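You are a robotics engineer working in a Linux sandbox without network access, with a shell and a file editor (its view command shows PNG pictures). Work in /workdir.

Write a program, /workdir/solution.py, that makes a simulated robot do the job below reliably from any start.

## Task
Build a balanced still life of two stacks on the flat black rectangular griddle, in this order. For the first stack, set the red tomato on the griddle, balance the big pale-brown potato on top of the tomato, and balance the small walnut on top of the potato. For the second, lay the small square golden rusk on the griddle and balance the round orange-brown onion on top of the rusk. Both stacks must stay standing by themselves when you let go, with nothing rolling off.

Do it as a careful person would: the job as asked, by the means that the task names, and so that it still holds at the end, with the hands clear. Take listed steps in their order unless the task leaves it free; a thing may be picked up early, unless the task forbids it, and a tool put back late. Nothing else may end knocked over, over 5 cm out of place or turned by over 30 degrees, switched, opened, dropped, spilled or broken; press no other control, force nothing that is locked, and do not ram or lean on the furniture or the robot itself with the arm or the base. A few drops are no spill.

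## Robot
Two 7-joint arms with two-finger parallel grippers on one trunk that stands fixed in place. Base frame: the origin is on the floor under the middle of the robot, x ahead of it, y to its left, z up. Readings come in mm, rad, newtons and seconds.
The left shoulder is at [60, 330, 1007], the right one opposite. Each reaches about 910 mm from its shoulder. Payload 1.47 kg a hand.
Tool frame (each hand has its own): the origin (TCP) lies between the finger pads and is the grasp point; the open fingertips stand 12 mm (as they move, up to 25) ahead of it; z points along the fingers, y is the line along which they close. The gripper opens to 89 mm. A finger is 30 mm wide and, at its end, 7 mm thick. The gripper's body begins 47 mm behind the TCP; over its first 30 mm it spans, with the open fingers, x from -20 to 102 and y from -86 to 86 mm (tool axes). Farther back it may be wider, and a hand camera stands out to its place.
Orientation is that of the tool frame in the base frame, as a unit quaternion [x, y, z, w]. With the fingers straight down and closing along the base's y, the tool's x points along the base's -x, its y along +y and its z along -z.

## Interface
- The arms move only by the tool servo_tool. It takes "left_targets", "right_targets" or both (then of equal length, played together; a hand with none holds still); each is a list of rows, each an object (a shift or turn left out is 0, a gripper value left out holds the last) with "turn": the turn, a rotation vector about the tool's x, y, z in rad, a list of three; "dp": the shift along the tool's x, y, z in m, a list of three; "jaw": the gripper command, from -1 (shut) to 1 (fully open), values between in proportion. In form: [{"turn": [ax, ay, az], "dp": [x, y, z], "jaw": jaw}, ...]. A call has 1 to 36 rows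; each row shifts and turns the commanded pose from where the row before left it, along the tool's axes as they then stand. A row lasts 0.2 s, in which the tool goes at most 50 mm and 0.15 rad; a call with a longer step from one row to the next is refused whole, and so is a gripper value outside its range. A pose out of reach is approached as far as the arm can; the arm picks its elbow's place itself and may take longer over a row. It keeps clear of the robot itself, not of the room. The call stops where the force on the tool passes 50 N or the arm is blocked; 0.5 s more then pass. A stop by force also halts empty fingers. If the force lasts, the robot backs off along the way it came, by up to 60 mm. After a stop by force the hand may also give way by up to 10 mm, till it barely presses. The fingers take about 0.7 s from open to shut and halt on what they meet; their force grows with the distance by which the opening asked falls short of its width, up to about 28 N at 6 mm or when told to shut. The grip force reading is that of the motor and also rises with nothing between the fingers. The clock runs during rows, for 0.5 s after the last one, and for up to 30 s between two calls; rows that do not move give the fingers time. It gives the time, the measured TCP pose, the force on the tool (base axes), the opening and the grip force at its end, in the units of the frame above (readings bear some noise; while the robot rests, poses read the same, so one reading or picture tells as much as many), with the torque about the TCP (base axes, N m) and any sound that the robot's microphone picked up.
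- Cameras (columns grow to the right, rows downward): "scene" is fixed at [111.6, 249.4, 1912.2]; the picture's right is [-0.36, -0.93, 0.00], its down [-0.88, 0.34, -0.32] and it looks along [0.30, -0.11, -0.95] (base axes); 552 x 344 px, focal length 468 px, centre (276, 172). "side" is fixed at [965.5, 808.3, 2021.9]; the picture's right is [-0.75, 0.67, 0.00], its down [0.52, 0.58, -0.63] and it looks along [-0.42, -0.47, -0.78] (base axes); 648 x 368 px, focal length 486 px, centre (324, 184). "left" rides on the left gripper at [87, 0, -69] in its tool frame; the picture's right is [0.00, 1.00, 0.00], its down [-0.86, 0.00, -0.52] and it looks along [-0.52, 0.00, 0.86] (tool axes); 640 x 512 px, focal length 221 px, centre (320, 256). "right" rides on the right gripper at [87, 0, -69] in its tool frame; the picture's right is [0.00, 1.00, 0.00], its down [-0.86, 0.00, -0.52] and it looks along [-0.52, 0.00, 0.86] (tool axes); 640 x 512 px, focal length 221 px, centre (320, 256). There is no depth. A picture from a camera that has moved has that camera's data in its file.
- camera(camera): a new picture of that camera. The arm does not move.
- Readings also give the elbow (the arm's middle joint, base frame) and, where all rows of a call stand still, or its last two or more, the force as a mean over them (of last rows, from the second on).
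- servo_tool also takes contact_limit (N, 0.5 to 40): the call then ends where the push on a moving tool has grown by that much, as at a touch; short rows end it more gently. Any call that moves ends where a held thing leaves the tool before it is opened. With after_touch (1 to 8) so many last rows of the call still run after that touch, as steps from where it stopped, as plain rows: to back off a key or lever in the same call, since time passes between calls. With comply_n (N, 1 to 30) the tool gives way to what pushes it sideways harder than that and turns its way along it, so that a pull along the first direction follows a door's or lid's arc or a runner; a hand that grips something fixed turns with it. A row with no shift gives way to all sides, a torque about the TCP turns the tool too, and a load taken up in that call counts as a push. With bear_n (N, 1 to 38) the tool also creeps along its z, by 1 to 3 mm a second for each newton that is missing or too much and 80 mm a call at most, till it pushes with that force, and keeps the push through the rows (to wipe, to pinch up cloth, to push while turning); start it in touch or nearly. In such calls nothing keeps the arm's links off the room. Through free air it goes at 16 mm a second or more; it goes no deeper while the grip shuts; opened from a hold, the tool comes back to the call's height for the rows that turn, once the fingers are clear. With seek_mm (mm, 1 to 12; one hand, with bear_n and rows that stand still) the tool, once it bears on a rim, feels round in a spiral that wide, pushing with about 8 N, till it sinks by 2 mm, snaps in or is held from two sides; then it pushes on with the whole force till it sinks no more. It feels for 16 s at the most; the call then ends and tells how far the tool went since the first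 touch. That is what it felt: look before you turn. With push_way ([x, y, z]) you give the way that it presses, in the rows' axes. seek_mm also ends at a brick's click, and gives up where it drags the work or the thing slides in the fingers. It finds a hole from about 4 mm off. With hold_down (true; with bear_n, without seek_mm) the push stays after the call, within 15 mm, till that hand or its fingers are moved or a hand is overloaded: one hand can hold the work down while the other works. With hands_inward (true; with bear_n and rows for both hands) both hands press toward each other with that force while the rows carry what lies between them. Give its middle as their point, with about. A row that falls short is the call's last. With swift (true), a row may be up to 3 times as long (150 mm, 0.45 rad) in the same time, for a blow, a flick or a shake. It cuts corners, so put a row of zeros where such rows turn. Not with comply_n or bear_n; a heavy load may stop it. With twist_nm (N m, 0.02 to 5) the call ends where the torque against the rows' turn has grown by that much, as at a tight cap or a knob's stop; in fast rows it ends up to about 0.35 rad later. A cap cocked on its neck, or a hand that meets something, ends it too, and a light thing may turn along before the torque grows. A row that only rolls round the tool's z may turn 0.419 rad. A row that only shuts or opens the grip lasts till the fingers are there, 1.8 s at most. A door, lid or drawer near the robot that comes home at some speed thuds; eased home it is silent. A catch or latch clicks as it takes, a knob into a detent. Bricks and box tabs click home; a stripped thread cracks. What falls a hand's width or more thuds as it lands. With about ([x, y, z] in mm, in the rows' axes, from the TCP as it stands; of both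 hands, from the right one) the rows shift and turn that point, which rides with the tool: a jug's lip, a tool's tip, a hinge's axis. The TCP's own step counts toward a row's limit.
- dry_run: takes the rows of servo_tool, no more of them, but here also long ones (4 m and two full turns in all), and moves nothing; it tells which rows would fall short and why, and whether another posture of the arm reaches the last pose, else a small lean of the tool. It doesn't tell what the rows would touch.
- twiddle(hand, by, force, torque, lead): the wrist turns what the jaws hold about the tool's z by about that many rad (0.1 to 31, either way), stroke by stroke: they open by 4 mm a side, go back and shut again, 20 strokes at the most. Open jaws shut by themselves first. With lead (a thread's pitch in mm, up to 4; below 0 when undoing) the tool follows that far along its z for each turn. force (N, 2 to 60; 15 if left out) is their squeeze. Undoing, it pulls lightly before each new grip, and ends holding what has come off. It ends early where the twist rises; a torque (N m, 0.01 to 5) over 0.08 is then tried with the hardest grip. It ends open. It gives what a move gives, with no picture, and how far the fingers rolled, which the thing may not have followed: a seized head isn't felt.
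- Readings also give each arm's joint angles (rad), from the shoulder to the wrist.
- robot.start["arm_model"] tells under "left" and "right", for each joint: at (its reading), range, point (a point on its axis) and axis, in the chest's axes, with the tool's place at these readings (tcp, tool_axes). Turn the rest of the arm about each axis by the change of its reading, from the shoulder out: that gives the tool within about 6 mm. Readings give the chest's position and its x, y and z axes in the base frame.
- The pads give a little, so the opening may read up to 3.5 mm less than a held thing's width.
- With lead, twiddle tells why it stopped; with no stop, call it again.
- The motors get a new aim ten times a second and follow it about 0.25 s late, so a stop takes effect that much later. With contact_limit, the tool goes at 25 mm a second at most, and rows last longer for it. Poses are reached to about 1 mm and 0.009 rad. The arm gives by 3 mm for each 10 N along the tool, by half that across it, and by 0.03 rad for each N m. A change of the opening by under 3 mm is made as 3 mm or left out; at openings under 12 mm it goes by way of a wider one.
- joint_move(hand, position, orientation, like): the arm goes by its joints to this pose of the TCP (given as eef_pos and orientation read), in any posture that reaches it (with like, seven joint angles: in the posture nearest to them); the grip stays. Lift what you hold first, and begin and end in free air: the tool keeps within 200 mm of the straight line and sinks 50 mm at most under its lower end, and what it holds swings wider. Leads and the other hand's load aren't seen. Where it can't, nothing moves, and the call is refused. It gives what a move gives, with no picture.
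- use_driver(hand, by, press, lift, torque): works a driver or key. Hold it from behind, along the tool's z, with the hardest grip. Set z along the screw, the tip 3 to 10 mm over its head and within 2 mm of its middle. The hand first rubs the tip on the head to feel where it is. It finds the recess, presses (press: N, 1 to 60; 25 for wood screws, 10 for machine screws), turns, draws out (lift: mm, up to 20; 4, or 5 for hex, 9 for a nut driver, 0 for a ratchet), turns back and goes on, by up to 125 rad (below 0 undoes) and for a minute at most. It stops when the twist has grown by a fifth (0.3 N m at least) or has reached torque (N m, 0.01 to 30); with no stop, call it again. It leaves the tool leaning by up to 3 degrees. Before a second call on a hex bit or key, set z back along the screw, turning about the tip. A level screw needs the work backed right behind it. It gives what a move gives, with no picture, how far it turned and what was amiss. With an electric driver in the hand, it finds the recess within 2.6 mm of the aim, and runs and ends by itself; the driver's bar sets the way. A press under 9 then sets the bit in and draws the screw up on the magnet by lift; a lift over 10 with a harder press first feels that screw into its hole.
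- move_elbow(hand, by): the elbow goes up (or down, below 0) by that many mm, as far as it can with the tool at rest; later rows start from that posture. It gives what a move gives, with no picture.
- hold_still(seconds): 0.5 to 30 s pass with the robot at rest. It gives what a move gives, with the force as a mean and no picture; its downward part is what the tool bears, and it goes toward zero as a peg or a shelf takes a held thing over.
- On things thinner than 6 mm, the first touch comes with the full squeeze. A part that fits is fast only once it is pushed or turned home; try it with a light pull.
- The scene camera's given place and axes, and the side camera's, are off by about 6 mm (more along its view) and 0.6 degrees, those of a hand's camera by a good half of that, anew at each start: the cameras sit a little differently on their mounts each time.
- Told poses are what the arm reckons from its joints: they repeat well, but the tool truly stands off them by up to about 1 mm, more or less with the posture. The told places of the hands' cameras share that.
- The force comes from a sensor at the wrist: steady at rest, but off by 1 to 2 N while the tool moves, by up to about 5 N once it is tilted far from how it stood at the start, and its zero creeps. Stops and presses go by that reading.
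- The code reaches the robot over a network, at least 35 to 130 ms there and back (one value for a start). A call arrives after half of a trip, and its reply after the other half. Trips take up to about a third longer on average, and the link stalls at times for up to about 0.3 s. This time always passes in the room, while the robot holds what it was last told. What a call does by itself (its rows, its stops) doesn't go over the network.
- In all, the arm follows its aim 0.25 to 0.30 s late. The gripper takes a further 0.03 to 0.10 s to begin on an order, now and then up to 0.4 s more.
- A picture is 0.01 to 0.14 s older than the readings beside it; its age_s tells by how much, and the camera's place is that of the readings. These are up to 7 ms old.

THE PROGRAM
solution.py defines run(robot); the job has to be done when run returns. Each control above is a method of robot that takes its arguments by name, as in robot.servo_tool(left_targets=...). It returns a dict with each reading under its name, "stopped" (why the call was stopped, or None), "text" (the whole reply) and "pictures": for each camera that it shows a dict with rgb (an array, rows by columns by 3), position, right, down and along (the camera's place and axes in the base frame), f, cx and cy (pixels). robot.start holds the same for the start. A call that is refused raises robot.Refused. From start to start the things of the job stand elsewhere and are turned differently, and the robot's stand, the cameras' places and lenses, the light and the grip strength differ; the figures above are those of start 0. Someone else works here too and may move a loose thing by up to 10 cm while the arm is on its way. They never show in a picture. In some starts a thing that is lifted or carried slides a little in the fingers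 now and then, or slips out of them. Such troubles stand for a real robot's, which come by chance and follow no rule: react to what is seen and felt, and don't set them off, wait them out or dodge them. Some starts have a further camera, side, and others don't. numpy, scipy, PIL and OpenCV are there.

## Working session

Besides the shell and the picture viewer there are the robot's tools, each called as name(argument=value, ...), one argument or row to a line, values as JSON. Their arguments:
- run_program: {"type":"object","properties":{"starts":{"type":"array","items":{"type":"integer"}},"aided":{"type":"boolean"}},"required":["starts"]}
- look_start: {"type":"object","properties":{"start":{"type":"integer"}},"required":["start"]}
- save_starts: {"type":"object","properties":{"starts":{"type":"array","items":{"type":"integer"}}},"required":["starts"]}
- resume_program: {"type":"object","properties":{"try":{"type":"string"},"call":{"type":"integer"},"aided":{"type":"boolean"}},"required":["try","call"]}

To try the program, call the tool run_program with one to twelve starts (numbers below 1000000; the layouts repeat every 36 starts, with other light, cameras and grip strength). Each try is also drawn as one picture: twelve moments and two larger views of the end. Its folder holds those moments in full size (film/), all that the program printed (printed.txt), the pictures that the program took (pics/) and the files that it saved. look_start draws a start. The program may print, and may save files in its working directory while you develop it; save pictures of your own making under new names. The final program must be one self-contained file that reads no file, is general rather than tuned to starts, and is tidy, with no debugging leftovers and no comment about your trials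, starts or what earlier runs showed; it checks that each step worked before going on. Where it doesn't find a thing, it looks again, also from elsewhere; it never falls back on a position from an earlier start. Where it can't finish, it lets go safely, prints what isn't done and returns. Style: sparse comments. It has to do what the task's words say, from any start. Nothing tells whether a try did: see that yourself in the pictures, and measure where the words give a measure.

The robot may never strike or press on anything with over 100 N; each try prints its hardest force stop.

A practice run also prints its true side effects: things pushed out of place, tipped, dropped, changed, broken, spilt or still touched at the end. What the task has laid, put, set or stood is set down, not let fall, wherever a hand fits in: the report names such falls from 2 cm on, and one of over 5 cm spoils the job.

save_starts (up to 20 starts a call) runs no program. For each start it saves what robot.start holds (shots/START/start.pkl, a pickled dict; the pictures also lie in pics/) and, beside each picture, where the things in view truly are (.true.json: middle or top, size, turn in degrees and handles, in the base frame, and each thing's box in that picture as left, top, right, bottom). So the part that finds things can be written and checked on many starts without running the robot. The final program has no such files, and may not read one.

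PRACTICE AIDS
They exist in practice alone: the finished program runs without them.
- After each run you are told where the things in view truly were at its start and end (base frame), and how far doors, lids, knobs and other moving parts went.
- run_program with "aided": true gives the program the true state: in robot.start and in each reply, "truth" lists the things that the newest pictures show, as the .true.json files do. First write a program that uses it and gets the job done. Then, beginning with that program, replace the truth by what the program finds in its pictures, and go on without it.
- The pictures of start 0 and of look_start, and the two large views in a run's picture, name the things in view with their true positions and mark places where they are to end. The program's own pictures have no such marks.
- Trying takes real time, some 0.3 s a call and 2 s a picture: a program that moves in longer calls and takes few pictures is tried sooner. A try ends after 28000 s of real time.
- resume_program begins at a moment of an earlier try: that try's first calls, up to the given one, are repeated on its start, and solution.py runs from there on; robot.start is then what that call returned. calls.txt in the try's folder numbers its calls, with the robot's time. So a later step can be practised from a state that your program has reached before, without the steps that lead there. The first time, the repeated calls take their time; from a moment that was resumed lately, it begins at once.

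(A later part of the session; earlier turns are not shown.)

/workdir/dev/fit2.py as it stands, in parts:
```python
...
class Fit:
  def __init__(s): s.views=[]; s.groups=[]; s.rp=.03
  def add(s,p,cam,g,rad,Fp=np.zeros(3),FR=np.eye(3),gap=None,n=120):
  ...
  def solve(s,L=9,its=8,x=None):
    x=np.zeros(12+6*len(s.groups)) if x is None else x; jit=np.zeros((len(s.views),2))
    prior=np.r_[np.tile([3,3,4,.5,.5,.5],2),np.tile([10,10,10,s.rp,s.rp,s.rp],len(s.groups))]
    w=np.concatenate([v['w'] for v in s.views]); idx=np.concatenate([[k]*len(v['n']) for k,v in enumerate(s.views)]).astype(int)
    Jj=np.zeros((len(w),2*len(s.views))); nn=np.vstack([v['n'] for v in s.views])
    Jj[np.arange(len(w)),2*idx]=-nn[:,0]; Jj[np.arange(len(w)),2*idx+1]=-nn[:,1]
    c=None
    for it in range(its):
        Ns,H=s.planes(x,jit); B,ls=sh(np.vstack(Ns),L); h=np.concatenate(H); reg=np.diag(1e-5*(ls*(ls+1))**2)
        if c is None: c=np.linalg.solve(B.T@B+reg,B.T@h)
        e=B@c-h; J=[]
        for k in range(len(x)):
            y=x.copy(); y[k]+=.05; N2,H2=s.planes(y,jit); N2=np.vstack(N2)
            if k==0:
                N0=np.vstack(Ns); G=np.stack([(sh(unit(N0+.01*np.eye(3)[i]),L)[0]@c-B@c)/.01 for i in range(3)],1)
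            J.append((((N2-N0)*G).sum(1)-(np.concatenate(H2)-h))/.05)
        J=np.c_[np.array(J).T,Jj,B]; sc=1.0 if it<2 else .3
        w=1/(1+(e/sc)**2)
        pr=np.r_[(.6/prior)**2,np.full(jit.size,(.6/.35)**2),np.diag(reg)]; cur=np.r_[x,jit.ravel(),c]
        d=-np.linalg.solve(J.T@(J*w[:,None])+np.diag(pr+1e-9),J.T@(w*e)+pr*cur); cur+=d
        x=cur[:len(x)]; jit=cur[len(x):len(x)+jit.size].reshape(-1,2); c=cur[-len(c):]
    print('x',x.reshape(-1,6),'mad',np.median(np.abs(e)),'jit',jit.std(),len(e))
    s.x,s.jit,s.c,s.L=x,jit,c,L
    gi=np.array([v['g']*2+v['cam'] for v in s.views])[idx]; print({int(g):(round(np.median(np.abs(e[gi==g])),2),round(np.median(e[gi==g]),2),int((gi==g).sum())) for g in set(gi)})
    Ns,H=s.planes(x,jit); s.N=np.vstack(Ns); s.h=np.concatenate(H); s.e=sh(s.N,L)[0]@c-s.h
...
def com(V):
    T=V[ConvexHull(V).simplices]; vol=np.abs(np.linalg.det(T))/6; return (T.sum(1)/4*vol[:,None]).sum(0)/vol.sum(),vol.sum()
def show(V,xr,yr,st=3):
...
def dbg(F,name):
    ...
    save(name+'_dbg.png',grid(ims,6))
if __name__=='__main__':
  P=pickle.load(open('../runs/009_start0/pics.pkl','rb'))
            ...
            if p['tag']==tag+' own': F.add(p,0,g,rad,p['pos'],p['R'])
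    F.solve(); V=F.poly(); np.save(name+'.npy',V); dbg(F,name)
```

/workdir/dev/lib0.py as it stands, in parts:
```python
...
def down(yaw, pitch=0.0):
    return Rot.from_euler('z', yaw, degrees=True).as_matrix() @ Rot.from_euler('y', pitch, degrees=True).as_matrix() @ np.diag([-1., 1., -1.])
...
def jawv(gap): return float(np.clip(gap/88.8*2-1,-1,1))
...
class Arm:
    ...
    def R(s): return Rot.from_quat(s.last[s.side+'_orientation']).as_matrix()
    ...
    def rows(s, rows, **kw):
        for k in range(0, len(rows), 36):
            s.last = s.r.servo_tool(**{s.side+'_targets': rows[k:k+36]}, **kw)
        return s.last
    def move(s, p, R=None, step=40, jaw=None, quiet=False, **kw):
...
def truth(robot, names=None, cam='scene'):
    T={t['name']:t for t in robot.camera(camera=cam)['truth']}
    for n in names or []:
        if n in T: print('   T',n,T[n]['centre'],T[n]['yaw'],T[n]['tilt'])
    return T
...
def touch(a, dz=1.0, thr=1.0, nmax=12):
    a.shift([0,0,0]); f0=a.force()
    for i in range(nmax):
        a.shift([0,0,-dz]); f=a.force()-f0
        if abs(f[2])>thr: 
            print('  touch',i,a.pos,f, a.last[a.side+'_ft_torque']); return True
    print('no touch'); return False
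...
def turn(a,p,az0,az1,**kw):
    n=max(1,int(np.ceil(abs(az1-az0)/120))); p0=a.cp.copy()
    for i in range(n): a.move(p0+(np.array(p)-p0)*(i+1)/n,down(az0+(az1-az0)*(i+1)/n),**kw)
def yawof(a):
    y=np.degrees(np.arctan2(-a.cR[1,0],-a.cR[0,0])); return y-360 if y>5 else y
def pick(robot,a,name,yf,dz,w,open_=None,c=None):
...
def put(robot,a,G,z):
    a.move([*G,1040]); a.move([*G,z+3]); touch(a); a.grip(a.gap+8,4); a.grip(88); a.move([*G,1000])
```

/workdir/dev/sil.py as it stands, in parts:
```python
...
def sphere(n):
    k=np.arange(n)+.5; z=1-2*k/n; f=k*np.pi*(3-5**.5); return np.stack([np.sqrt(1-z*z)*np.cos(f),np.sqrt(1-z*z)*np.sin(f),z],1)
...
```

View /workdir/dev/v.png

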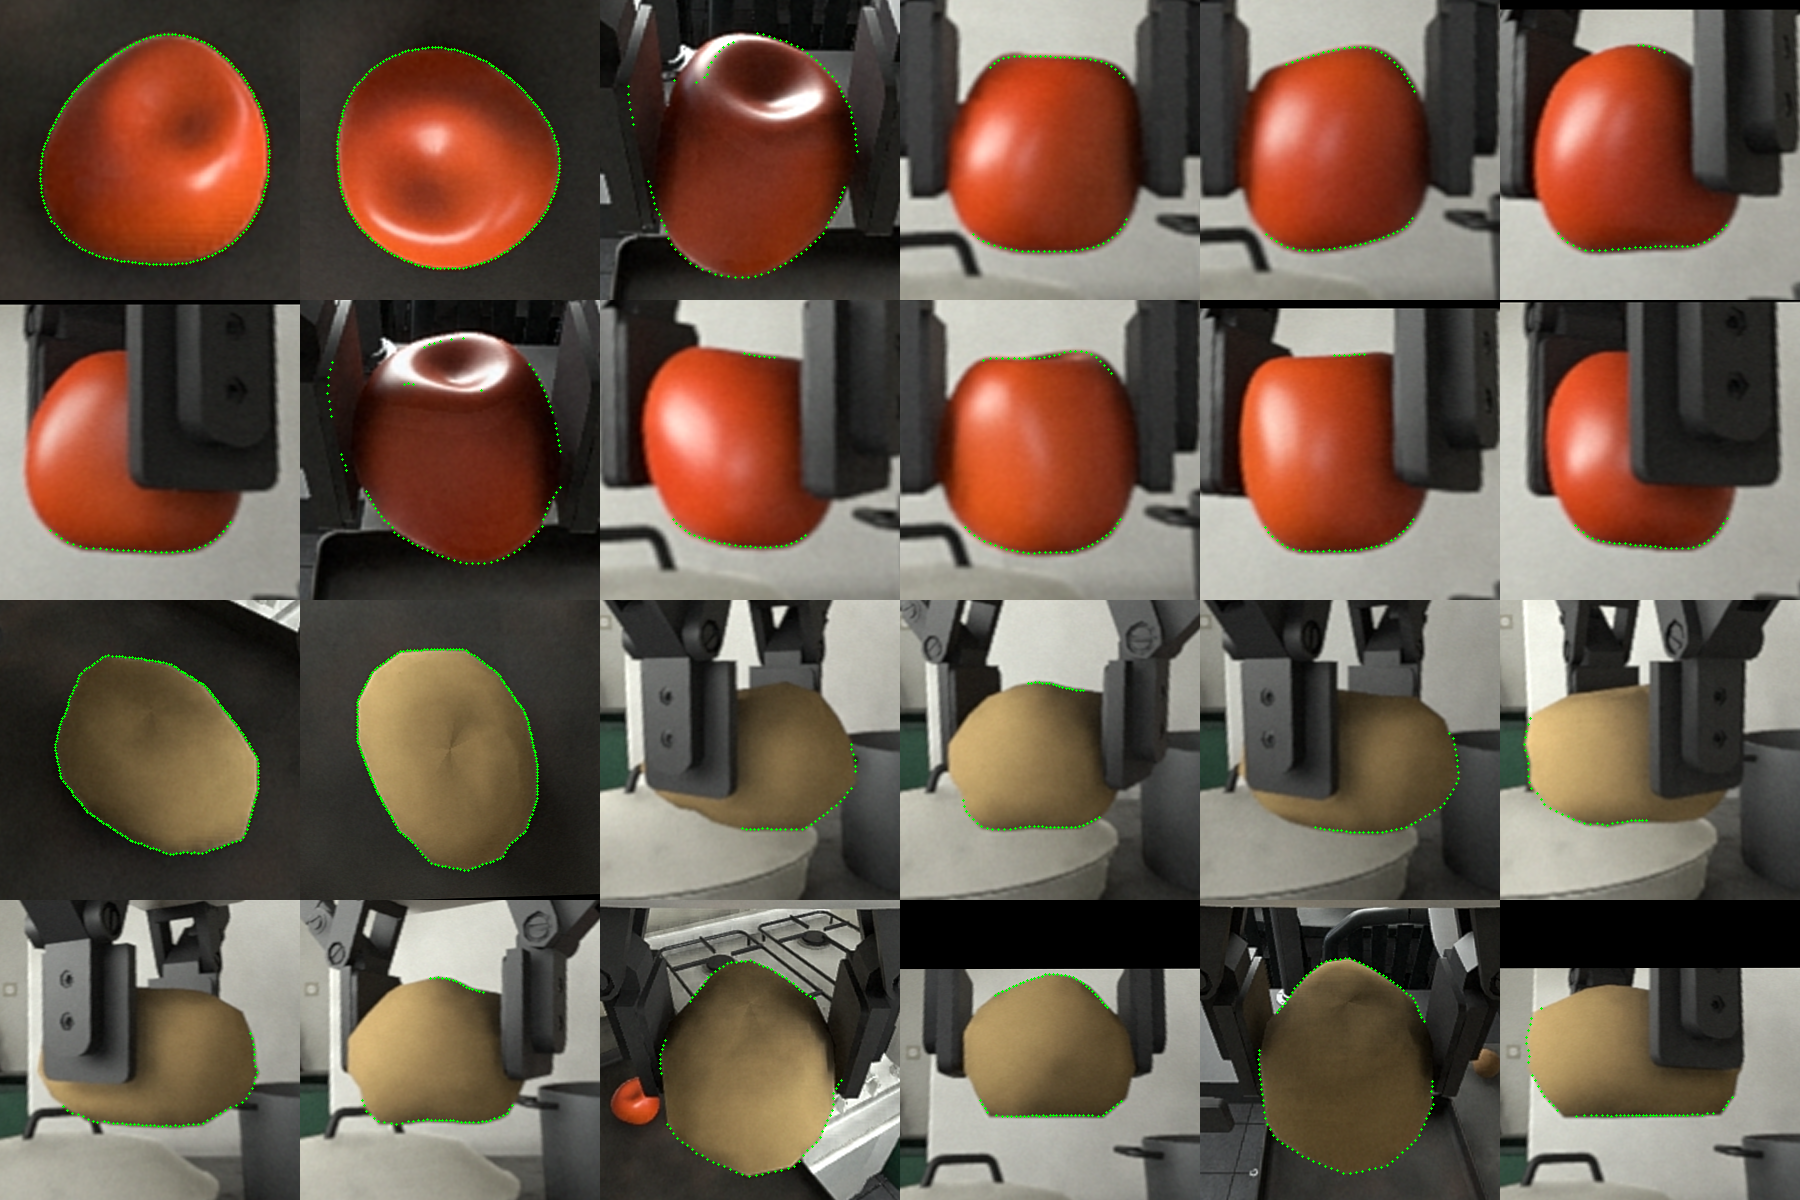

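```bash
cd /workdir/dev; python3 - <<'E'
s=open('fit2.py').read()
s=s.replace("np.tile([10,10,10,s.rp","np.tile([.1,.1,.1,s.rp").replace("s.rp=.03","s.rp=.05")
s=s.replace("; dbg(F,name)","; show(V,*((18,18) if name=='tomato' else (30,18))); facets(V)")
s=s.replace("if __name__","""def facets(V):
    D=sphere(20000); c,_=com(V)
    for sg in (1,-1):
        K=D[D[:,2]*sg>.9]; S=K@V.T; h=S.max(1); out=[]
        for k in range(len(K)):
            W=V[S[k]>h[k]-.35]
            if len(W)>=3:
                try: H=ConvexHull(W[:,:2]); out.append((H.volume,k,W[H.vertices]))
                except Exception: pass
        out.sort(key=lambda o:-o[0]); used=[]
        for a,k,W in out:
            if all(K[k]@u<np.cos(.1) for u in used):
                used.append(K[k]); print('facet',sg,'area %.0f'%a,'n',K[k],'slope %.1f az %.0f'%(np.degrees(np.arccos(abs(K[k,2]))),np.degrees(np.arctan2(K[k,1],K[k,0]))),'h %.1f'%h[k],np.round(W[:,:2]).astype(int).tolist())
                if len(used)>=3: break
if __name__""")
open('fit2.py','w').write(s)
E
python3 fit2.py
```

```text
x [[ 0.52  0.67  0.97  0.47 -0.04 -0.34]
 [ 1.78  0.95 -3.73 -0.65  0.01  0.3 ]
 [ 0.    0.    0.    0.    0.    0.  ]
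 [ 0.05 -0.05  0.15 -0.   -0.    0.  ]
 [-0.05  0.13 -0.02 -0.    0.   -0.  ]] mad 0.15338703902119377 jit 0.1797376100786133 4919
{0: (np.float64(0.09), np.float64(-0.03), 1581), 2: (np.float64(0.22), np.float64(0.03), 577), 3: (np.float64(0.18), np.float64(0.0), 1078), 4: (np.float64(0.45), np.float64(0.18), 554), 5: (np.float64(0.18), np.float64(0.03), 1129)}
poly mad 0.10665976545676159
com [-1.26 -0.98 -0.73] 51946.059766552644 min [-23.78 -25.26 -21.37] max [21.26 24.15 21.73]
      -18  -15  -12   -9   -6   -3    0    3    6    9   12   15   18
  18      18.7 15.2 12.6 11.1 11.1 11.4 12.2 13.8 16.7 27.2          
  15 17.7 13.7 11.0  8.7  7.2  7.5  7.8  8.3  9.5 11.6 15.8          
  12 12.7  9.6  7.3  5.6  4.4  4.5  4.8  5.5  6.5  8.0 10.8 17.0     
   9  8.7  6.7  5.5  4.4  3.5  2.9  2.5  2.8  3.6  5.0  7.1 11.8 21.8
   6  7.3  5.9  4.8  4.0  3.2  2.5  1.9  1.4  1.4  2.7  4.8  8.4 14.3
   3  6.4  5.3  4.5  3.7  2.9  2.2  1.7  1.2  0.8  1.1  2.8  6.0 11.0
   0  5.8  5.0  4.3  3.6  2.9  2.2  1.5  1.0  0.6  0.5  1.8  4.7  9.1
  -3  5.7  5.0  4.3  3.5  2.8  2.2  1.5  0.9  0.4  0.2  1.1  3.8  8.2
  -6  5.7  5.0  4.3  3.5  2.8  2.2  1.5  0.9  0.4  0.4  1.5  3.8  8.1
  -9  8.6  5.8  4.5  3.8  3.1  2.3  1.7  1.1  0.7  1.0  2.3  4.7  8.7
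 -12 12.2  9.0  6.3  4.4  3.6  2.8  2.2  1.8  2.0  2.4  3.4  6.0 10.3
 -15 15.9 12.6  9.5  6.9  5.1  4.2  3.5  3.4  3.7  4.3  5.4  8.9     
 -18 20.1 16.5 13.1 10.2  8.1  6.7  6.1  6.0  6.2  6.9  9.7 16.2     
      -18  -15  -12   -9   -6   -3    0    3    6    9   12   15   18
  18       9.8  6.9  5.2  4.4  4.0  3.7  4.0  5.0  6.5  9.7          
  15 12.3  7.7  5.4  3.5  2.4  1.9  1.9  2.3  2.9  4.1  6.1          
  12  9.4  6.3  4.0  2.1  1.2  1.0  1.1  1.4  2.0  3.1  5.1  7.9     
   9  8.4  5.0  2.7  1.0  0.7  0.7  0.9  1.3  1.7  2.5  4.3  7.2 14.6
   6  7.4  3.7  1.7  0.6  0.4  0.5  0.7  1.1  1.5  2.1  3.8  6.4 10.9
   3  6.5  3.0  1.1  0.3  0.3  0.3  0.6  1.0  1.4  2.1  3.5  6.2 10.0
   0  6.1  2.6  0.5  0.1  0.2  0.2  0.5  0.9  1.4  2.0  3.3  6.3 10.2
  -3  5.9  2.3  0.5  0.1  0.1  0.2  0.4  0.8  1.3  1.9  3.4  6.6 11.3
  -6  7.0  2.5  0.8  0.0  0.1  0.2  0.5  0.9  1.3  2.0  3.7  7.4 13.6
  -9  8.1  3.2  1.3  0.4  0.2  0.4  0.6  1.0  1.5  2.7  5.1  9.2 16.8
 -12  9.9  4.7  2.9  1.6  0.7  0.6  0.7  1.3  2.2  3.9  7.0 11.7 21.1
 -15 13.5  7.0  5.1  3.7  2.3  1.7  2.0  2.6  3.5  5.5  9.0 15.5     
 -18 19.3  9.9  7.9  6.2  4.9  4.3  4.4  5.1  6.3  7.5 11.8 25.2     
facet 1 area 232 n [-0.21 -0.02  0.98] slope 12.2 az -174 h 19.9 [[-19, -6], [-1, -11], [5, -9], [8, -4], [-2, 3], [-5, 4], [-8, 3]]
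facet 1 area 120 n [-0.24  0.09  0.97] slope 15.0 az 159 h 20.0 [[-6, 11], [-21, -2], [-10, 0], [-5, 1], [-2, 3], [0, 6]]
facet 1 area 99 n [-0.24 -0.12  0.96] slope 15.8 az -153 h 20.6 [[-19, -6], [-7, -14], [-4, -13], [-1, -11], [1, -8], [-11, -5]]
facet -1 area 181 n [ 0.12  0.04 -0.99] slope 7.5 az 16 h 20.7 [[-2, 12], [-4, 1], [-2, -5], [6, -6], [7, 1], [8, 9], [2, 13]]
facet -1 area 110 n [ 0.03 -0.   -1.  ] slope 1.5 az -6 h 21.1 [[2, -3], [-2, 5], [-6, 5], [-9, 1], [-10, -5], [-6, -10]]
facet -1 area 69 n [-0.04  0.08 -1.  ] slope 5.4 az 116 h 21.7 [[-2, 5], [-2, 12], [-9, 9], [-10, 5], [-9, 1], [-4, 1]]
x [[ 0.2   0.5   1.69  0.61  0.06 -0.16]
 [ 1.92  0.46 -2.95 -0.98  0.07  0.24]
 [ 0.    0.    0.    0.    0.    0.  ]
 [ 0.12  0.06  0.04  0.   -0.   -0.  ]] mad 0.21355271344977567 jit 0.2164176467146226 3960
{0: (np.float64(0.16), np.float64(-0.01), 1600), 2: (np.float64(0.19), np.float64(0.01), 540), 3: (np.float64(0.28), np.float64(0.03), 1820)}
poly mad 0.14379516098276568
com [ 0.39 -1.34 -2.66] 128583.38601821779 min [-40.37 -29.52 -24.24] max [41.54 29.51 23.3 ]
      -30  -27  -24  -21  -18  -15  -12   -9   -6   -3    0    3    6    9   12   15   18   21   24   27   30
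  18 20.7 17.0 14.3 12.1 10.3  8.7  8.0  7.8  7.7  7.5  7.3  7.3  7.4  7.8  8.5 10.2 12.9 15.7 18.8 22.2 26.2
  15 17.6 14.4 11.3  9.5  7.9  6.5  6.2  6.0  5.8  5.6  5.7  5.8  5.9  6.1  6.3  6.6  8.9 11.7 14.7 18.0 21.8
  12 15.4 11.9  9.2  7.2  5.9  5.2  5.0  4.7  4.6  4.5  4.6  4.7  4.9  5.1  5.3  5.6  6.2  8.2 11.0 14.3 18.0
   9 13.2  9.6  7.1  5.4  4.6  4.1  3.7  3.5  3.5  3.4  3.6  3.8  4.0  4.3  4.6  5.0  5.3  5.7  7.6 10.8 14.3
   6 11.1  7.2  5.1  4.1  3.4  3.0  2.7  2.6  2.6  2.7  2.9  3.2  3.5  3.8  4.2  4.5  4.8  5.2  5.6  7.4 10.6
   3  9.5  5.5  3.9  3.0  2.5  2.1  2.0  1.9  1.9  2.1  2.4  2.7  3.1  3.4  3.7  4.0  4.4  4.8  5.6  6.3  8.2
   0  8.5  4.3  3.0  2.1  1.6  1.4  1.2  1.2  1.3  1.7  2.0  2.3  2.6  2.9  3.2  3.6  4.1  4.8  5.5  6.2  7.4
  -3  8.0  4.1  2.7  1.6  0.8  0.6  0.5  0.7  1.0  1.3  1.6  1.9  2.3  2.6  3.2  3.7  4.3  4.9  5.6  6.5  7.5
  -6  8.0  4.9  2.8  1.8  1.0  0.3  0.3  0.6  0.9  1.3  1.6  1.9  2.3  2.9  3.4  4.0  4.6  5.2  6.0  6.9  7.8
  -9  8.7  6.1  3.8  2.7  1.9  1.5  1.4  1.3  1.5  1.7  2.0  2.4  2.8  3.3  3.7  4.3  5.0  5.7  6.6  7.5  8.6
 -12 11.0  8.2  5.7  4.4  3.4  3.0  2.7  2.6  2.5  2.6  2.9  3.2  3.6  4.0  4.5  5.2  5.8  6.6  7.4  8.4  9.3
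 -15 13.8 11.0  8.5  6.9  5.5  4.7  4.3  4.0  3.9  3.9  4.2  4.6  4.9  5.3  5.7  6.2  6.8  7.6  8.4  9.3 10.4
 -18 17.3 14.1 12.2 10.6  9.1  7.8  6.4  5.7  5.5  5.5  5.7  6.0  6.3  6.6  7.0  7.4  8.0  8.8  9.7 10.5 11.6
      -30  -27  -24  -21  -18  -15  -12   -9   -6   -3    0    3    6    9   12   15   18   21   24   27   30
  18 13.9 10.7  8.1  6.1  4.1  2.7  1.3  1.3  1.5  1.7  1.9  2.2  2.8  3.4  4.0  4.7  5.4  6.1  7.0  8.5 10.1
  15 10.2  7.3  4.7  2.5  1.4  1.2  1.0  0.9  1.0  1.1  1.2  1.4  1.7  2.0  2.3  2.7  3.2  3.9  5.1  6.5  8.1
  12  6.9  4.0  1.8  1.5  1.3  1.1  0.9  0.8  0.7  0.7  0.8  0.9  1.0  1.2  1.5  1.9  2.2  2.5  3.4  4.7  6.1
   9  3.5  1.9  1.7  1.5  1.2  1.0  0.8  0.7  0.6  0.5  0.4  0.5  0.6  0.7  0.9  1.2  1.4  1.7  2.4  3.3  4.7
   6  2.7  1.8  1.6  1.4  1.1  0.9  0.7  0.6  0.5  0.4  0.3  0.2  0.2  0.4  0.6  0.8  1.0  1.3  1.9  2.4  3.7
   3  3.0  2.0  1.6  1.3  1.1  0.8  0.6  0.5  0.4  0.3  0.2  0.1  0.1  0.2  0.3  0.5  0.7  1.1  1.6  2.2  3.2
   0  3.3  2.2  1.7  1.3  1.0  0.7  0.5  0.4  0.3  0.2  0.1  0.1  0.1  0.1  0.2  0.4  0.5  0.8  1.4  1.9  2.8
  -3  4.0  2.5  1.9  1.4  1.0  0.7  0.4  0.3  0.2  0.1  0.1  0.1  0.1  0.0  0.1  0.2  0.4  0.7  1.1  1.7  2.5
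  -6  5.0  2.9  2.1  1.5  1.1  0.7  0.4  0.2  0.2  0.1  0.1  0.0  0.0  0.0  0.1  0.1  0.3  0.5  0.9  1.4  2.6
  -9  6.0  4.0  2.6  1.8  1.2  0.9  0.6  0.3  0.2  0.1  0.1  0.1  0.0  0.0  0.1  0.1  0.2  0.3  0.7  1.1  3.5
 -12  7.2  5.0  3.2  2.2  1.4  1.0  0.7  0.4  0.2  0.2  0.2  0.2  0.1  0.1  0.1  0.1  0.1  0.2  0.8  2.7  5.4
 -15  8.3  6.2  4.4  2.9  1.9  1.2  0.9  0.6  0.4  0.3  0.3  0.3  0.2  0.2  0.2  0.2  0.3  1.0  2.5  4.8  7.8
 -18 10.7  7.6  5.8  4.1  2.6  1.7  1.0  0.7  0.6  0.6  0.5  0.4  0.3  0.4  0.4  0.9  1.9  2.8  4.9  7.7 10.9
facet 1 area 356 n [0.11 0.13 0.99] slope 9.5 az 50 h 21.1 [[25, 7], [14, 12], [-6, 5], [-15, -6], [-5, -5], [4, -5], [16, 0], [20, 2]]
facet 1 area 211 n [ 0.1  -0.42  0.9 ] slope 25.4 az -76 h 23.5 [[-1, -12], [-4, -14], [-3, -18], [0, -21], [3, -24], [17, -25], [16, -19], [13, -14], [9, -12]]
facet 1 area 125 n [0.04 0.31 0.95] slope 18.4 az 83 h 21.6 [[14, 12], [5, 16], [-4, 15], [-6, 5], [0, 6]]
facet -1 area 356 n [-0.02 -0.04 -1.  ] slope 2.5 az -111 h 24.6 [[-11, -5], [-10, -21], [10, -20], [22, -13], [7, -8], [-2, -5]]
facet -1 area 181 n [ 0.06  0.17 -0.98] slope 10.6 az 70 h 25.4 [[-12, 18], [4, 6], [21, 8], [-1, 19]]
facet -1 area 180 n [-0.04  0.06 -1.  ] slope 3.9 az 124 h 24.5 [[-18, 16], [-10, 1], [4, 6], [-12, 18]]
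```

```bash
cd /workdir; cat >> dev/lib0.py <<'E'
def Rz(a): return Rot.from_euler('z',a,degrees=True).as_matrix()
def align(n):
    ax=np.cross([0,0,1],n); return Rot.from_rotvec(ax/np.linalg.norm(ax)*np.arcsin(np.linalg.norm(ax))).as_matrix()
def ints(t): return [int(v) for v in t['centre']],int(t['yaw']),t['tilt']
E
cat dev/lib0.py > solution.py; cat >> solution.py <<'E'
import os,re,io,contextlib
def run(robot):
    print(os.getcwd())
    m=re.search(r'start(\d+)',os.getcwd()); k=int(m.group(1))//36%4 if m else int(robot.start['pictures']['scene']['rgb'].sum())%4
    D=np.array([[1,0],[-1,0],[0,1],[0,-1]][k])*1.5
    with contextlib.redirect_stdout(io.StringIO()):
        a = Arm(robot, 'left'); b=Arm(robot,'right')
        b.move([250,-400,1200],down(0))
        G=np.array([470,155.])
        a.move([300,250,1150],down(-90))
        off=pick(robot,a,'tomato',lambda t:-90,10,46)
        put(robot,a,G,915-off[2]); a.move([*G,1060])
        off=pick(robot,a,'potato',lambda t:(t['yaw']%180)-180,10,59)
        T=truth(robot,[],'left'); Rp=a.cR.T@Rz(T['potato']['yaw']); op=a.cR.T@off
        a.move([*G,1040]); T=truth(robot,[],'scene')
    t=T['tomato']; ct=np.array(t['centre']); Rt=Rz(t['yaw'])
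    n=Rt@np.array([-.21,-.02,.978]); Rg=align(n)@Rz(t['yaw']-44)
    com=np.array([.4,-1.3,-2.7]); R=Rg@Rp.T
    y=np.degrees(np.arctan2(-R[1,0],-R[0,0])); y=y-360 if y>5 else y; print('yaw',y,'dir',D)
    turn(a,[*G,1030],yawof(a),y,quiet=True)
    def target(xy):
        C=ct+Rt@np.array([*xy,0]); C[2]=ct[2]+(19.9+21.6-n[:2]@(C-ct)[:2])/n[2]
        return C-Rg@com-R@op
    xy=np.array([-5,-2.5]); p=target(xy)
    a.move(p+[0,0,30],R,quiet=True)
    for i in range(9):
        a.move(p+[0,0,3],R,quiet=True); touch(a)
        g=a.gap; a.rows([dict(jaw=jawv(g+2*j)) for j in range(1,6)]+[{}]*15)
        T=truth(robot,[],'scene' if i<0 else 'left'); P=T['potato']; t2=T.get('tomato',t)
        print('xy',xy,'potato',ints(P),'tomato',ints(t2),'com rel',(Rt.T@(P['centre']+Rg@com-ct))[:2])
        if P['centre'][2]<945: break
        if i==0: a.last=robot.hold_still(seconds=10); print('  after 10s',ints(truth(robot,[],'left')['potato']))
        a.rows([dict(jaw=jawv(g+10-3*j)) for j in range(1,6)]+[{}]*2)
        a.move(a.cp+[0,0,4],quiet=True); xy=xy+D; p=target(xy)
E
```

```text
(no output)
```

run_program(
  starts=[144,36,72,108],
  aided=true,
)

```text
start 144: the program ran to its end; ended at 174 s after 101 calls; force stops 0; side effects: none; picture: runs/010_start144/film.png
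truly, at the start (base frame, mm): tomato middle [261.0, 201.0, 911.0], turned -36.0 degrees; iron griddle middle [539.0, 156.0, 901.0], turned 4.0 degrees; potato middle [264.0, 102.0, 914.0], turned 80.0 degrees; walnut middle [269.0, 299.0, 905.0], turned 0.0 degrees; hard rusk middle [686.0, 367.0, 902.0], turned -159.0 degrees; onion middle [784.0, 319.0, 920.0], turned 9.0 degrees; roaster lid middle [379.0, 471.0, 1005.0], turned -161.0 degrees; oval roaster middle [380.0, 471.0, 923.0], turned -160.0 degrees
truly, at the end (base frame, mm): tomato middle [472.0, 156.0, 915.0], turned -36.0 degrees; iron griddle middle [539.0, 156.0, 901.0], turned 4.0 degrees; potato middle [464.0, 83.0, 921.0], turned -13.0 degrees; walnut middle [269.0, 299.0, 905.0], turned 0.0 degrees; hard rusk middle [686.0, 367.0, 902.0], turned -159.0 degrees; onion middle [784.0, 319.0, 920.0], turned 9.0 degrees; cooker igniter button middle [633.0, 5.0, 745.0], slid to -0.0 (shut 0.0, open 5.0); roaster lid middle [379.0, 471.0, 1005.0], turned -161.0 degrees; oval roaster middle [380.0, 471.0, 923.0], turned -160.0 degrees; front left ring knob middle [629.0, -60.0, 745.0], turned to -0.0 degrees (shut 0.0, open 180.0); back left ring knob middle [629.0, -135.0, 745.0], turned to -0.0 degrees (shut 0.0, open 180.0)
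truly, parts that move: cooker igniter button slides from 0 (shut) to 5 (open) mm: -0 at the start, -0 to -0 on the way, -0 at the end; front left ring knob turns from 0 (shut) to 180 (open) degrees: -0 at the start, -0 to -0 on the way, -0 at the end; back left ring knob turns from 0 (shut) to 180 (open) degrees: -0 at the start, -0 to -0 on the way, -0 at the end; back right ring knob turns from 0 (shut) to 180 (open) degrees: -0 at the start, -0 to -0 on the way, -0 at the end
/workdir/runs/010_start144
yaw -260.64303228445584 dir [1.5 0. ]
  touch 0 [466.  158.9 971.9] [-0.33  0.26  1.43] [0.07, 0.05, 0.0]
xy [-5.  -2.5] potato ([471, 157, 961], -81, 9) tomato ([473, 155, 915], -36, 7) com rel [-2.02 -0.13]
  after 10s ([471, 157, 961], -81, 9)
  touch 0 [466.9 158.  971.8] [-0.38  0.11  2.16] [0.1, 0.07, 0.01]
xy [-3.5 -2.5] potato ([471, 156, 961], -82, 9) tomato ([473, 155, 915], -36, 7) com rel [-1.43 -0.94]
  touch 0 [468.3 156.9 971.8] [0.05 0.08 1.51] [0.07, -0.02, 0.02]
xy [-2.  -2.5] potato ([471, 154, 961], -82, 8) tomato ([473, 155, 915], -36, 7) com rel [-0.25 -2.55]
  touch 0 [470. 156. 972.] [ 0.14 -0.02  1.8 ] [0.11, 0.0, 0.02]
xy [-0.5 -2.5] potato ([473, 153, 961], -82, 8) tomato ([473, 155, 915], -36, 7) com rel [ 1.95 -2.19]
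  touch 1 [471.3 155.3 971.6] [ 0.09 -0.06  2.5 ] [0.11, -0.03, 0.02]
xy [ 1.  -2.5] potato ([475, 151, 961], -82, 7) tomato ([473, 155, 915], -36, 7) com rel [ 4.75 -2.63]
  touch 1 [472.4 154.6 971.5] [0.14 0.01 1.38] [0.09, 0.01, 0.02]
xy [ 2.5 -2.5] potato ([476, 150, 962], -82, 7) tomato ([473, 155, 915], -36, 7) com rel [ 6.14 -2.85]
  touch 1 [473.1 153.6 971.9] [0.26 0.3  1.54] [0.08, -0.01, 0.02]
xy [ 4.  -2.5] potato ([476, 149, 962], -82, 7) tomato ([473, 155, 915], -36, 7) com rel [ 6.73 -3.66]
  touch 2 [474.5 152.8 971.7] [ 0.6  -0.07  2.55] [0.11, -0.04, 0.03]
xy [ 5.5 -2.5] potato ([464, 83, 921], -13, 84) tomato ([472, 156, 915], -36, 7) com rel [ 35.82 -64.11]

start 36: the program ran to its end; ended at 179 s after 100 calls; force stops 0; side effects: potato is still touched; picture: runs/010_start36/film.png
truly, at the start (base frame, mm): tomato middle [261.0, 201.0, 911.0], turned -36.0 degrees; iron griddle middle [539.0, 156.0, 901.0], turned 4.0 degrees; potato middle [264.0, 102.0, 914.0], turned 80.0 degrees; walnut middle [269.0, 299.0, 905.0], turned 0.0 degrees; hard rusk middle [686.0, 367.0, 902.0], turned -159.0 degrees; onion middle [784.0, 319.0, 920.0], turned 9.0 degrees; roaster lid middle [380.0, 471.0, 1005.0], turned -160.0 degrees; oval roaster middle [380.0, 471.0, 923.0], turned -160.0 degrees; stock pot middle [705.0, 559.0, 975.0], turned 10.0 degrees
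truly, at the end (base frame, mm): tomato middle [475.0, 150.0, 915.0], turned -38.0 degrees; iron griddle middle [539.0, 156.0, 901.0], turned 4.0 degrees; potato middle [447.0, 195.0, 929.0], turned -84.0 degrees; walnut middle [269.0, 299.0, 905.0], turned 0.0 degrees; hard rusk middle [686.0, 367.0, 902.0], turned -159.0 degrees; onion middle [784.0, 319.0, 920.0], turned 9.0 degrees; roaster lid middle [380.0, 471.0, 1005.0], turned -160.0 degrees; cooker igniter button middle [633.0, 5.0, 745.0], slid to -0.0 (shut 0.0, open 5.0); oval roaster middle [380.0, 471.0, 923.0], turned -160.0 degrees; front left ring knob middle [629.0, -60.0, 745.0], turned to -0.0 degrees (shut 0.0, open 180.0); back left ring knob middle [629.0, -135.0, 745.0], turned to -0.0 degrees (shut 0.0, open 180.0)
truly, parts that move: front left ring knob turns from 0 (shut) to 180 (open) degrees: -0 at the start, -0 to -0 on the way, -0 at the end; back left ring knob turns from 0 (shut) to 180 (open) degrees: -0 at the start, -0 to -0 on the way, -0 at the end; back right ring knob turns from 0 (shut) to 180 (open) degrees: -0 at the start, -0 to -0 on the way, -0 at the end; cooker igniter button slides from 0 (shut) to 5 (open) mm: -0 at the start, -0 to -0 on the way, -0 at the end
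/workdir/runs/010_start36
yaw -260.64303228445584 dir [-1.5  0. ]
  touch 0 [465.2 157.2 971.7] [-0.88  0.06  1.64] [-0.01, 0.01, 0.01]
xy [-5.  -2.5] potato ([469, 157, 960], -81, 9) tomato ([472, 154, 915], -36, 7) com rel [-4.22 -0.49]
  after 10s ([469, 157, 960], -81, 9)
  touch 1 [464.9 158.  970.8] [-0.15  0.31  2.6 ] [0.01, -0.06, 0.0]
xy [-6.5 -2.5] potato ([467, 158, 960], -81, 9) tomato ([472, 154, 915], -36, 7) com rel [-6.43 -0.86]
  touch 1 [462.7 159.  969.5] [ 0.15 -0.08  2.47] [0.01, -0.05, 0.01]
xy [-8.  -2.5] potato ([465, 159, 960], -81, 9) tomato ([472, 154, 915], -36, 7) com rel [-8.63 -1.23]
  touch 1 [461.8 159.4 969. ] [-0.75  0.08  2.19] [0.03, 0.02, 0.0]
xy [-9.5 -2.5] potato ([464, 159, 960], -81, 9) tomato ([472, 154, 915], -36, 7) com rel [-9.44 -1.81]
  touch 2 [460.2 161.  968.2] [-0.75  0.32  2.72] [0.02, -0.01, 0.01]
xy [-11.   -2.5] potato ([459, 163, 959], -82, 12) tomato ([471, 154, 915], -36, 10) com rel [-15.84  -1.52]
  touch 3 [459.  161.2 966.7] [-0.68  0.38  2.64] [0.03, -0.02, 0.01]
xy [-12.5  -2.5] potato ([457, 165, 958], -85, 14) tomato ([471, 154, 915], -36, 11) com rel [-18.63  -1.08]
  touch 4 [457.5 161.9 965.2] [-0.58  1.01  3.01] [0.08, -0.01, 0.01]
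xy [-14.   -2.5] potato ([447, 195, 929], -84, 49) tomato ([475, 150, 915], -38, 7) com rel [-44.36  17.32]

start 72: the program ran to its end; ended at 169 s after 98 calls; force stops 0; side effects: potato is still touched; picture: runs/010_start72/film.png
truly, at the start (base frame, mm): tomato middle [261.0, 201.0, 911.0], turned -36.0 degrees; iron griddle middle [539.0, 156.0, 901.0], turned 4.0 degrees; potato middle [264.0, 102.0, 914.0], turned 80.0 degrees; walnut middle [269.0, 299.0, 905.0], turned 0.0 degrees; hard rusk middle [686.0, 367.0, 902.0], turned -159.0 degrees; onion middle [784.0, 319.0, 920.0], turned 9.0 degrees; roaster lid middle [378.0, 472.0, 1005.0], turned -161.0 degrees; oval roaster middle [380.0, 470.0, 923.0], turned -160.0 degrees
truly, at the end (base frame, mm): tomato middle [469.0, 148.0, 915.0], turned -28.0 degrees; iron griddle middle [539.0, 156.0, 901.0], turned 4.0 degrees; potato middle [464.0, 201.0, 927.0], turned -132.0 degrees; walnut middle [269.0, 299.0, 905.0], turned 0.0 degrees; hard rusk middle [686.0, 367.0, 902.0], turned -159.0 degrees; onion middle [784.0, 319.0, 920.0], turned 9.0 degrees; cooker igniter button middle [633.0, 5.0, 745.0], slid to -0.0 (shut 0.0, open 5.0); roaster lid middle [378.0, 472.0, 1005.0], turned -161.0 degrees; oval roaster middle [380.0, 470.0, 923.0], turned -160.0 degrees; front left ring knob middle [629.0, -60.0, 745.0], turned to -0.0 degrees (shut 0.0, open 180.0); back left ring knob middle [629.0, -135.0, 745.0], turned to -0.0 degrees (shut 0.0, open 180.0)
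truly, parts that move: cooker igniter button slides from 0 (shut) to 5 (open) mm: -0 at the start, -0 to -0 on the way, -0 at the end; front left ring knob turns from 0 (shut) to 180 (open) degrees: -0 at the start, -0 to -0 on the way, -0 at the end; back left ring knob turns from 0 (shut) to 180 (open) degrees: -0 at the start, -0 to -0 on the way, -0 at the end; back right ring knob turns from 0 (shut) to 180 (open) degrees: -0 at the start, -0 to -0 on the way, -0 at the end
/workdir/runs/010_start72
yaw -260.64303228445584 dir [0.  1.5]
  touch 0 [463.5 158.7 969.9] [-0.71  0.02  1.96] [0.03, 0.0, -0.01]
xy [-5.  -2.5] potato ([467, 158, 960], -82, 9) tomato ([472, 155, 915], -36, 7) com rel [-5.03 -1.08]
  after 10s ([467, 158, 960], -82, 9)
  touch 1 [465.2 159.9 969.2] [-0.16  0.12  2.38] [0.06, -0.07, 0.01]
xy [-5. -1.] potato ([467, 160, 960], -82, 9) tomato ([472, 155, 915], -36, 7) com rel [-6.21  0.54]
  touch 1 [465.9 160.9 968.6] [-0.21  0.01  1.15] [0.01, -0.04, 0.0]
xy [-5.   0.5] potato ([467, 161, 960], -83, 9) tomato ([472, 155, 915], -36, 7) com rel [-6.79  1.35]
  touch 2 [466.9 162.3 967.9] [-0.48  0.3   2.63] [0.03, -0.05, -0.01]
xy [-5.  2.] potato ([468, 163, 960], -83, 9) tomato ([472, 155, 915], -36, 7) com rel [-7.16  3.55]
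  touch 2 [467.8 162.9 967.2] [-0.14  0.43  2.68] [0.04, -0.02, -0.01]
xy [-5.   3.5] potato ([469, 163, 960], -83, 9) tomato ([472, 155, 915], -36, 7) com rel [-6.35  4.14]
  touch 2 [468.8 164.4 967.2] [-0.07  0.23  1.32] [0.0, -0.04, -0.01]
xy [-5.  5.] potato ([470, 165, 959], -83, 9) tomato ([472, 155, 915], -36, 7) com rel [-6.72  6.34]
  touch 3 [469.2 165.6 966.2] [-0.33  0.82  2.7 ] [0.05, -0.07, -0.01]
xy [-5.   6.5] potato ([464, 201, 927], -132, 43) tomato ([469, 148, 915], -28, 7) com rel [-32.73  31.94]

start 108: the program ran to its end; ended at 94 s after 63 calls; force stops 0; side effects: roaster lid was pushed out of place; roaster is still touched; picture: runs/010_start108/film.png
truly, at the start (base frame, mm): tomato middle [261.0, 201.0, 911.0], turned -36.0 degrees; iron griddle middle [539.0, 156.0, 901.0], turned 4.0 degrees; potato middle [264.0, 102.0, 914.0], turned 80.0 degrees; walnut middle [269.0, 299.0, 905.0], turned 0.0 degrees; hard rusk middle [686.0, 367.0, 902.0], turned -159.0 degrees; onion middle [784.0, 319.0, 920.0], turned 9.0 degrees; roaster lid middle [380.0, 469.0, 1005.0], turned -160.0 degrees; oval roaster middle [380.0, 469.0, 923.0], turned -160.0 degrees
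truly, at the end (base frame, mm): tomato middle [261.0, 201.0, 911.0], turned -36.0 degrees; iron griddle middle [541.0, 149.0, 901.0], turned 5.0 degrees; potato middle [264.0, 102.0, 914.0], turned 80.0 degrees; walnut middle [269.0, 299.0, 905.0], turned 0.0 degrees; hard rusk middle [686.0, 367.0, 902.0], turned -159.0 degrees; onion middle [784.0, 319.0, 920.0], turned 9.0 degrees; roaster lid middle [575.0, 258.0, 977.0], turned -126.0 degrees; oval roaster middle [402.0, 440.0, 923.0], turned -156.0 degrees
truly, parts that move: cooker igniter button slides from 0 (shut) to 5 (open) mm: -0 at the start, -0 to -0 on the way, -0 at the end
/workdir/runs/010_start108
yaw -260.82380635020155 dir [ 0.  -1.5]
no touch
xy [-5.  -2.5] potato ([264, 102, 914], 80, 0) tomato ([261, 201, 911], -36, 7) com rel [ 60.59 -79.49]
```

View /workdir/runs/010_start108/film.png

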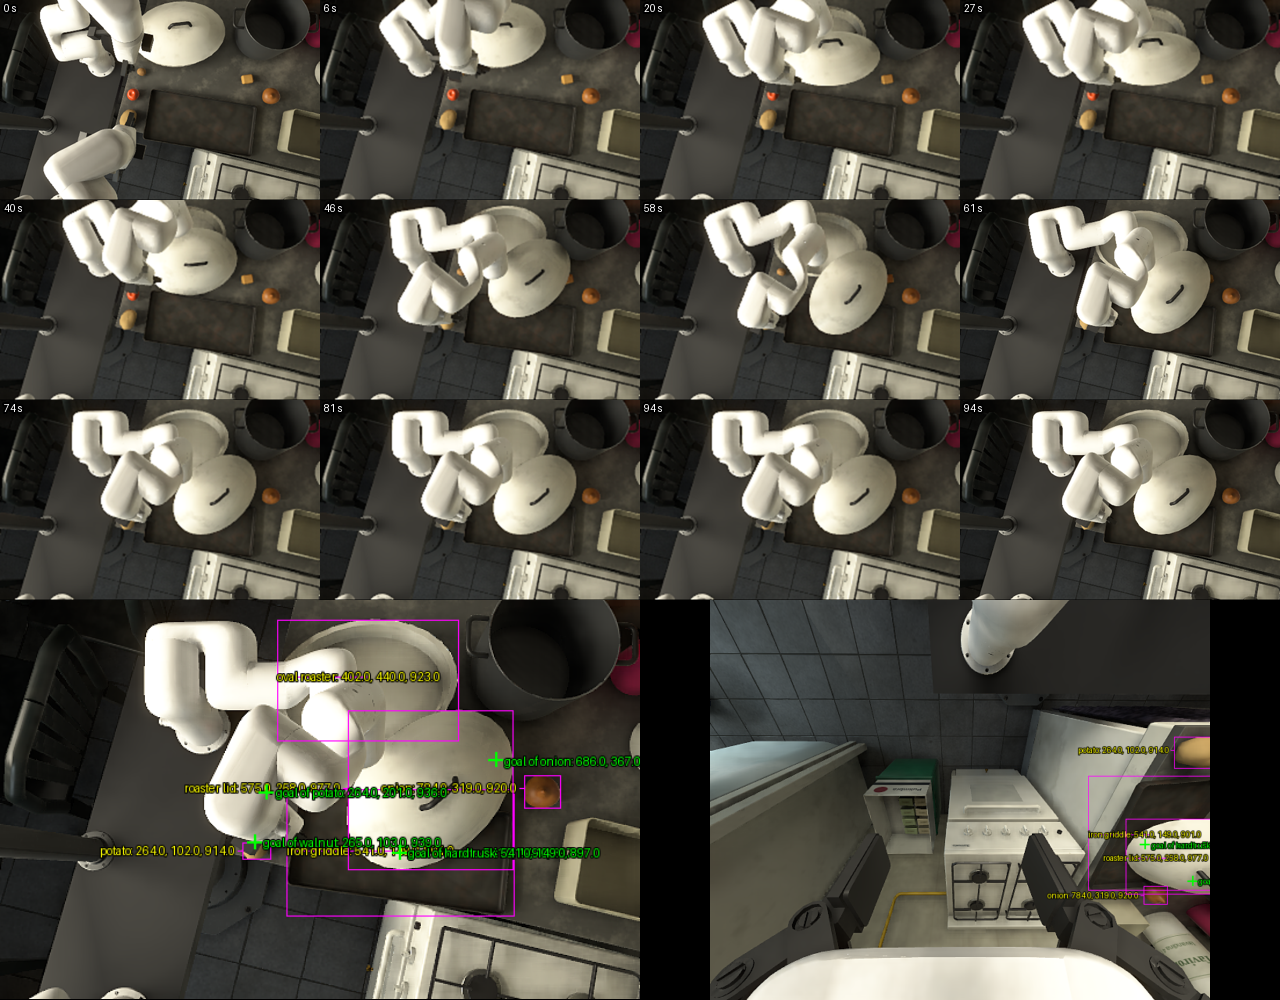

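```bash
cd /workdir; for s in 144 36 72 108; do cat runs/010_start$s/pics/000_left.json | cut -c1-60; echo; cat runs/010_start$s/pics/000_right.json | cut -c1-60; echo; ls -l --time-style=full-iso runs/010_start$s/film.png; done; head -12 runs/010_start108/calls.txt
```

```text
{"position": [243.4, 440.4, 1251.6], "right": [0.0002, 1.0, 

{"position": [230.1, 44.6, 1276.8], "right": [-0.0019, 1.0, 

-rw-r--r-- 1 agent agent 1569630 1970-01-01 00:00:00.000000000 +0000 runs/010_start144/film.png
{"position": [337.4, 470.9, 1268.3], "right": [0.0003, 1.0, 

{"position": [232.5, 23.7, 1306.1], "right": [0.0015, 1.0, 0

-rw-r--r-- 1 agent agent 1443471 1970-01-01 00:00:00.000000000 +0000 runs/010_start36/film.png
{"position": [253.4, 374.9, 1223.5], "right": [0.0001, 1.0, 

{"position": [305.1, -7.8, 1210.8], "right": [0.0008, 1.0, -

-rw-r--r-- 1 agent agent 1424695 1970-01-01 00:00:00.000000000 +0000 runs/010_start72/film.png
{"position": [189.9, 277.1, 1303.5], "right": [0.0004, 1.0, 

{"position": [233.1, 22.4, 1287.7], "right": [0.0004, 1.0, -

-rw-r--r-- 1 agent agent 1491298 1970-01-01 00:00:00.000000000 +0000 runs/010_start108/film.png
1 3.2 s servo_tool
2 6.5 s servo_tool
3 7.4 s servo_tool
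4 7.5 s camera
5 8.4 s servo_tool
6 9.3 s servo_tool
7 9.4 s camera
8 10.3 s servo_tool
9 11.3 s servo_tool
10 13.7 s servo_tool
11 14.7 s servo_tool
12 14.8 s camera
```

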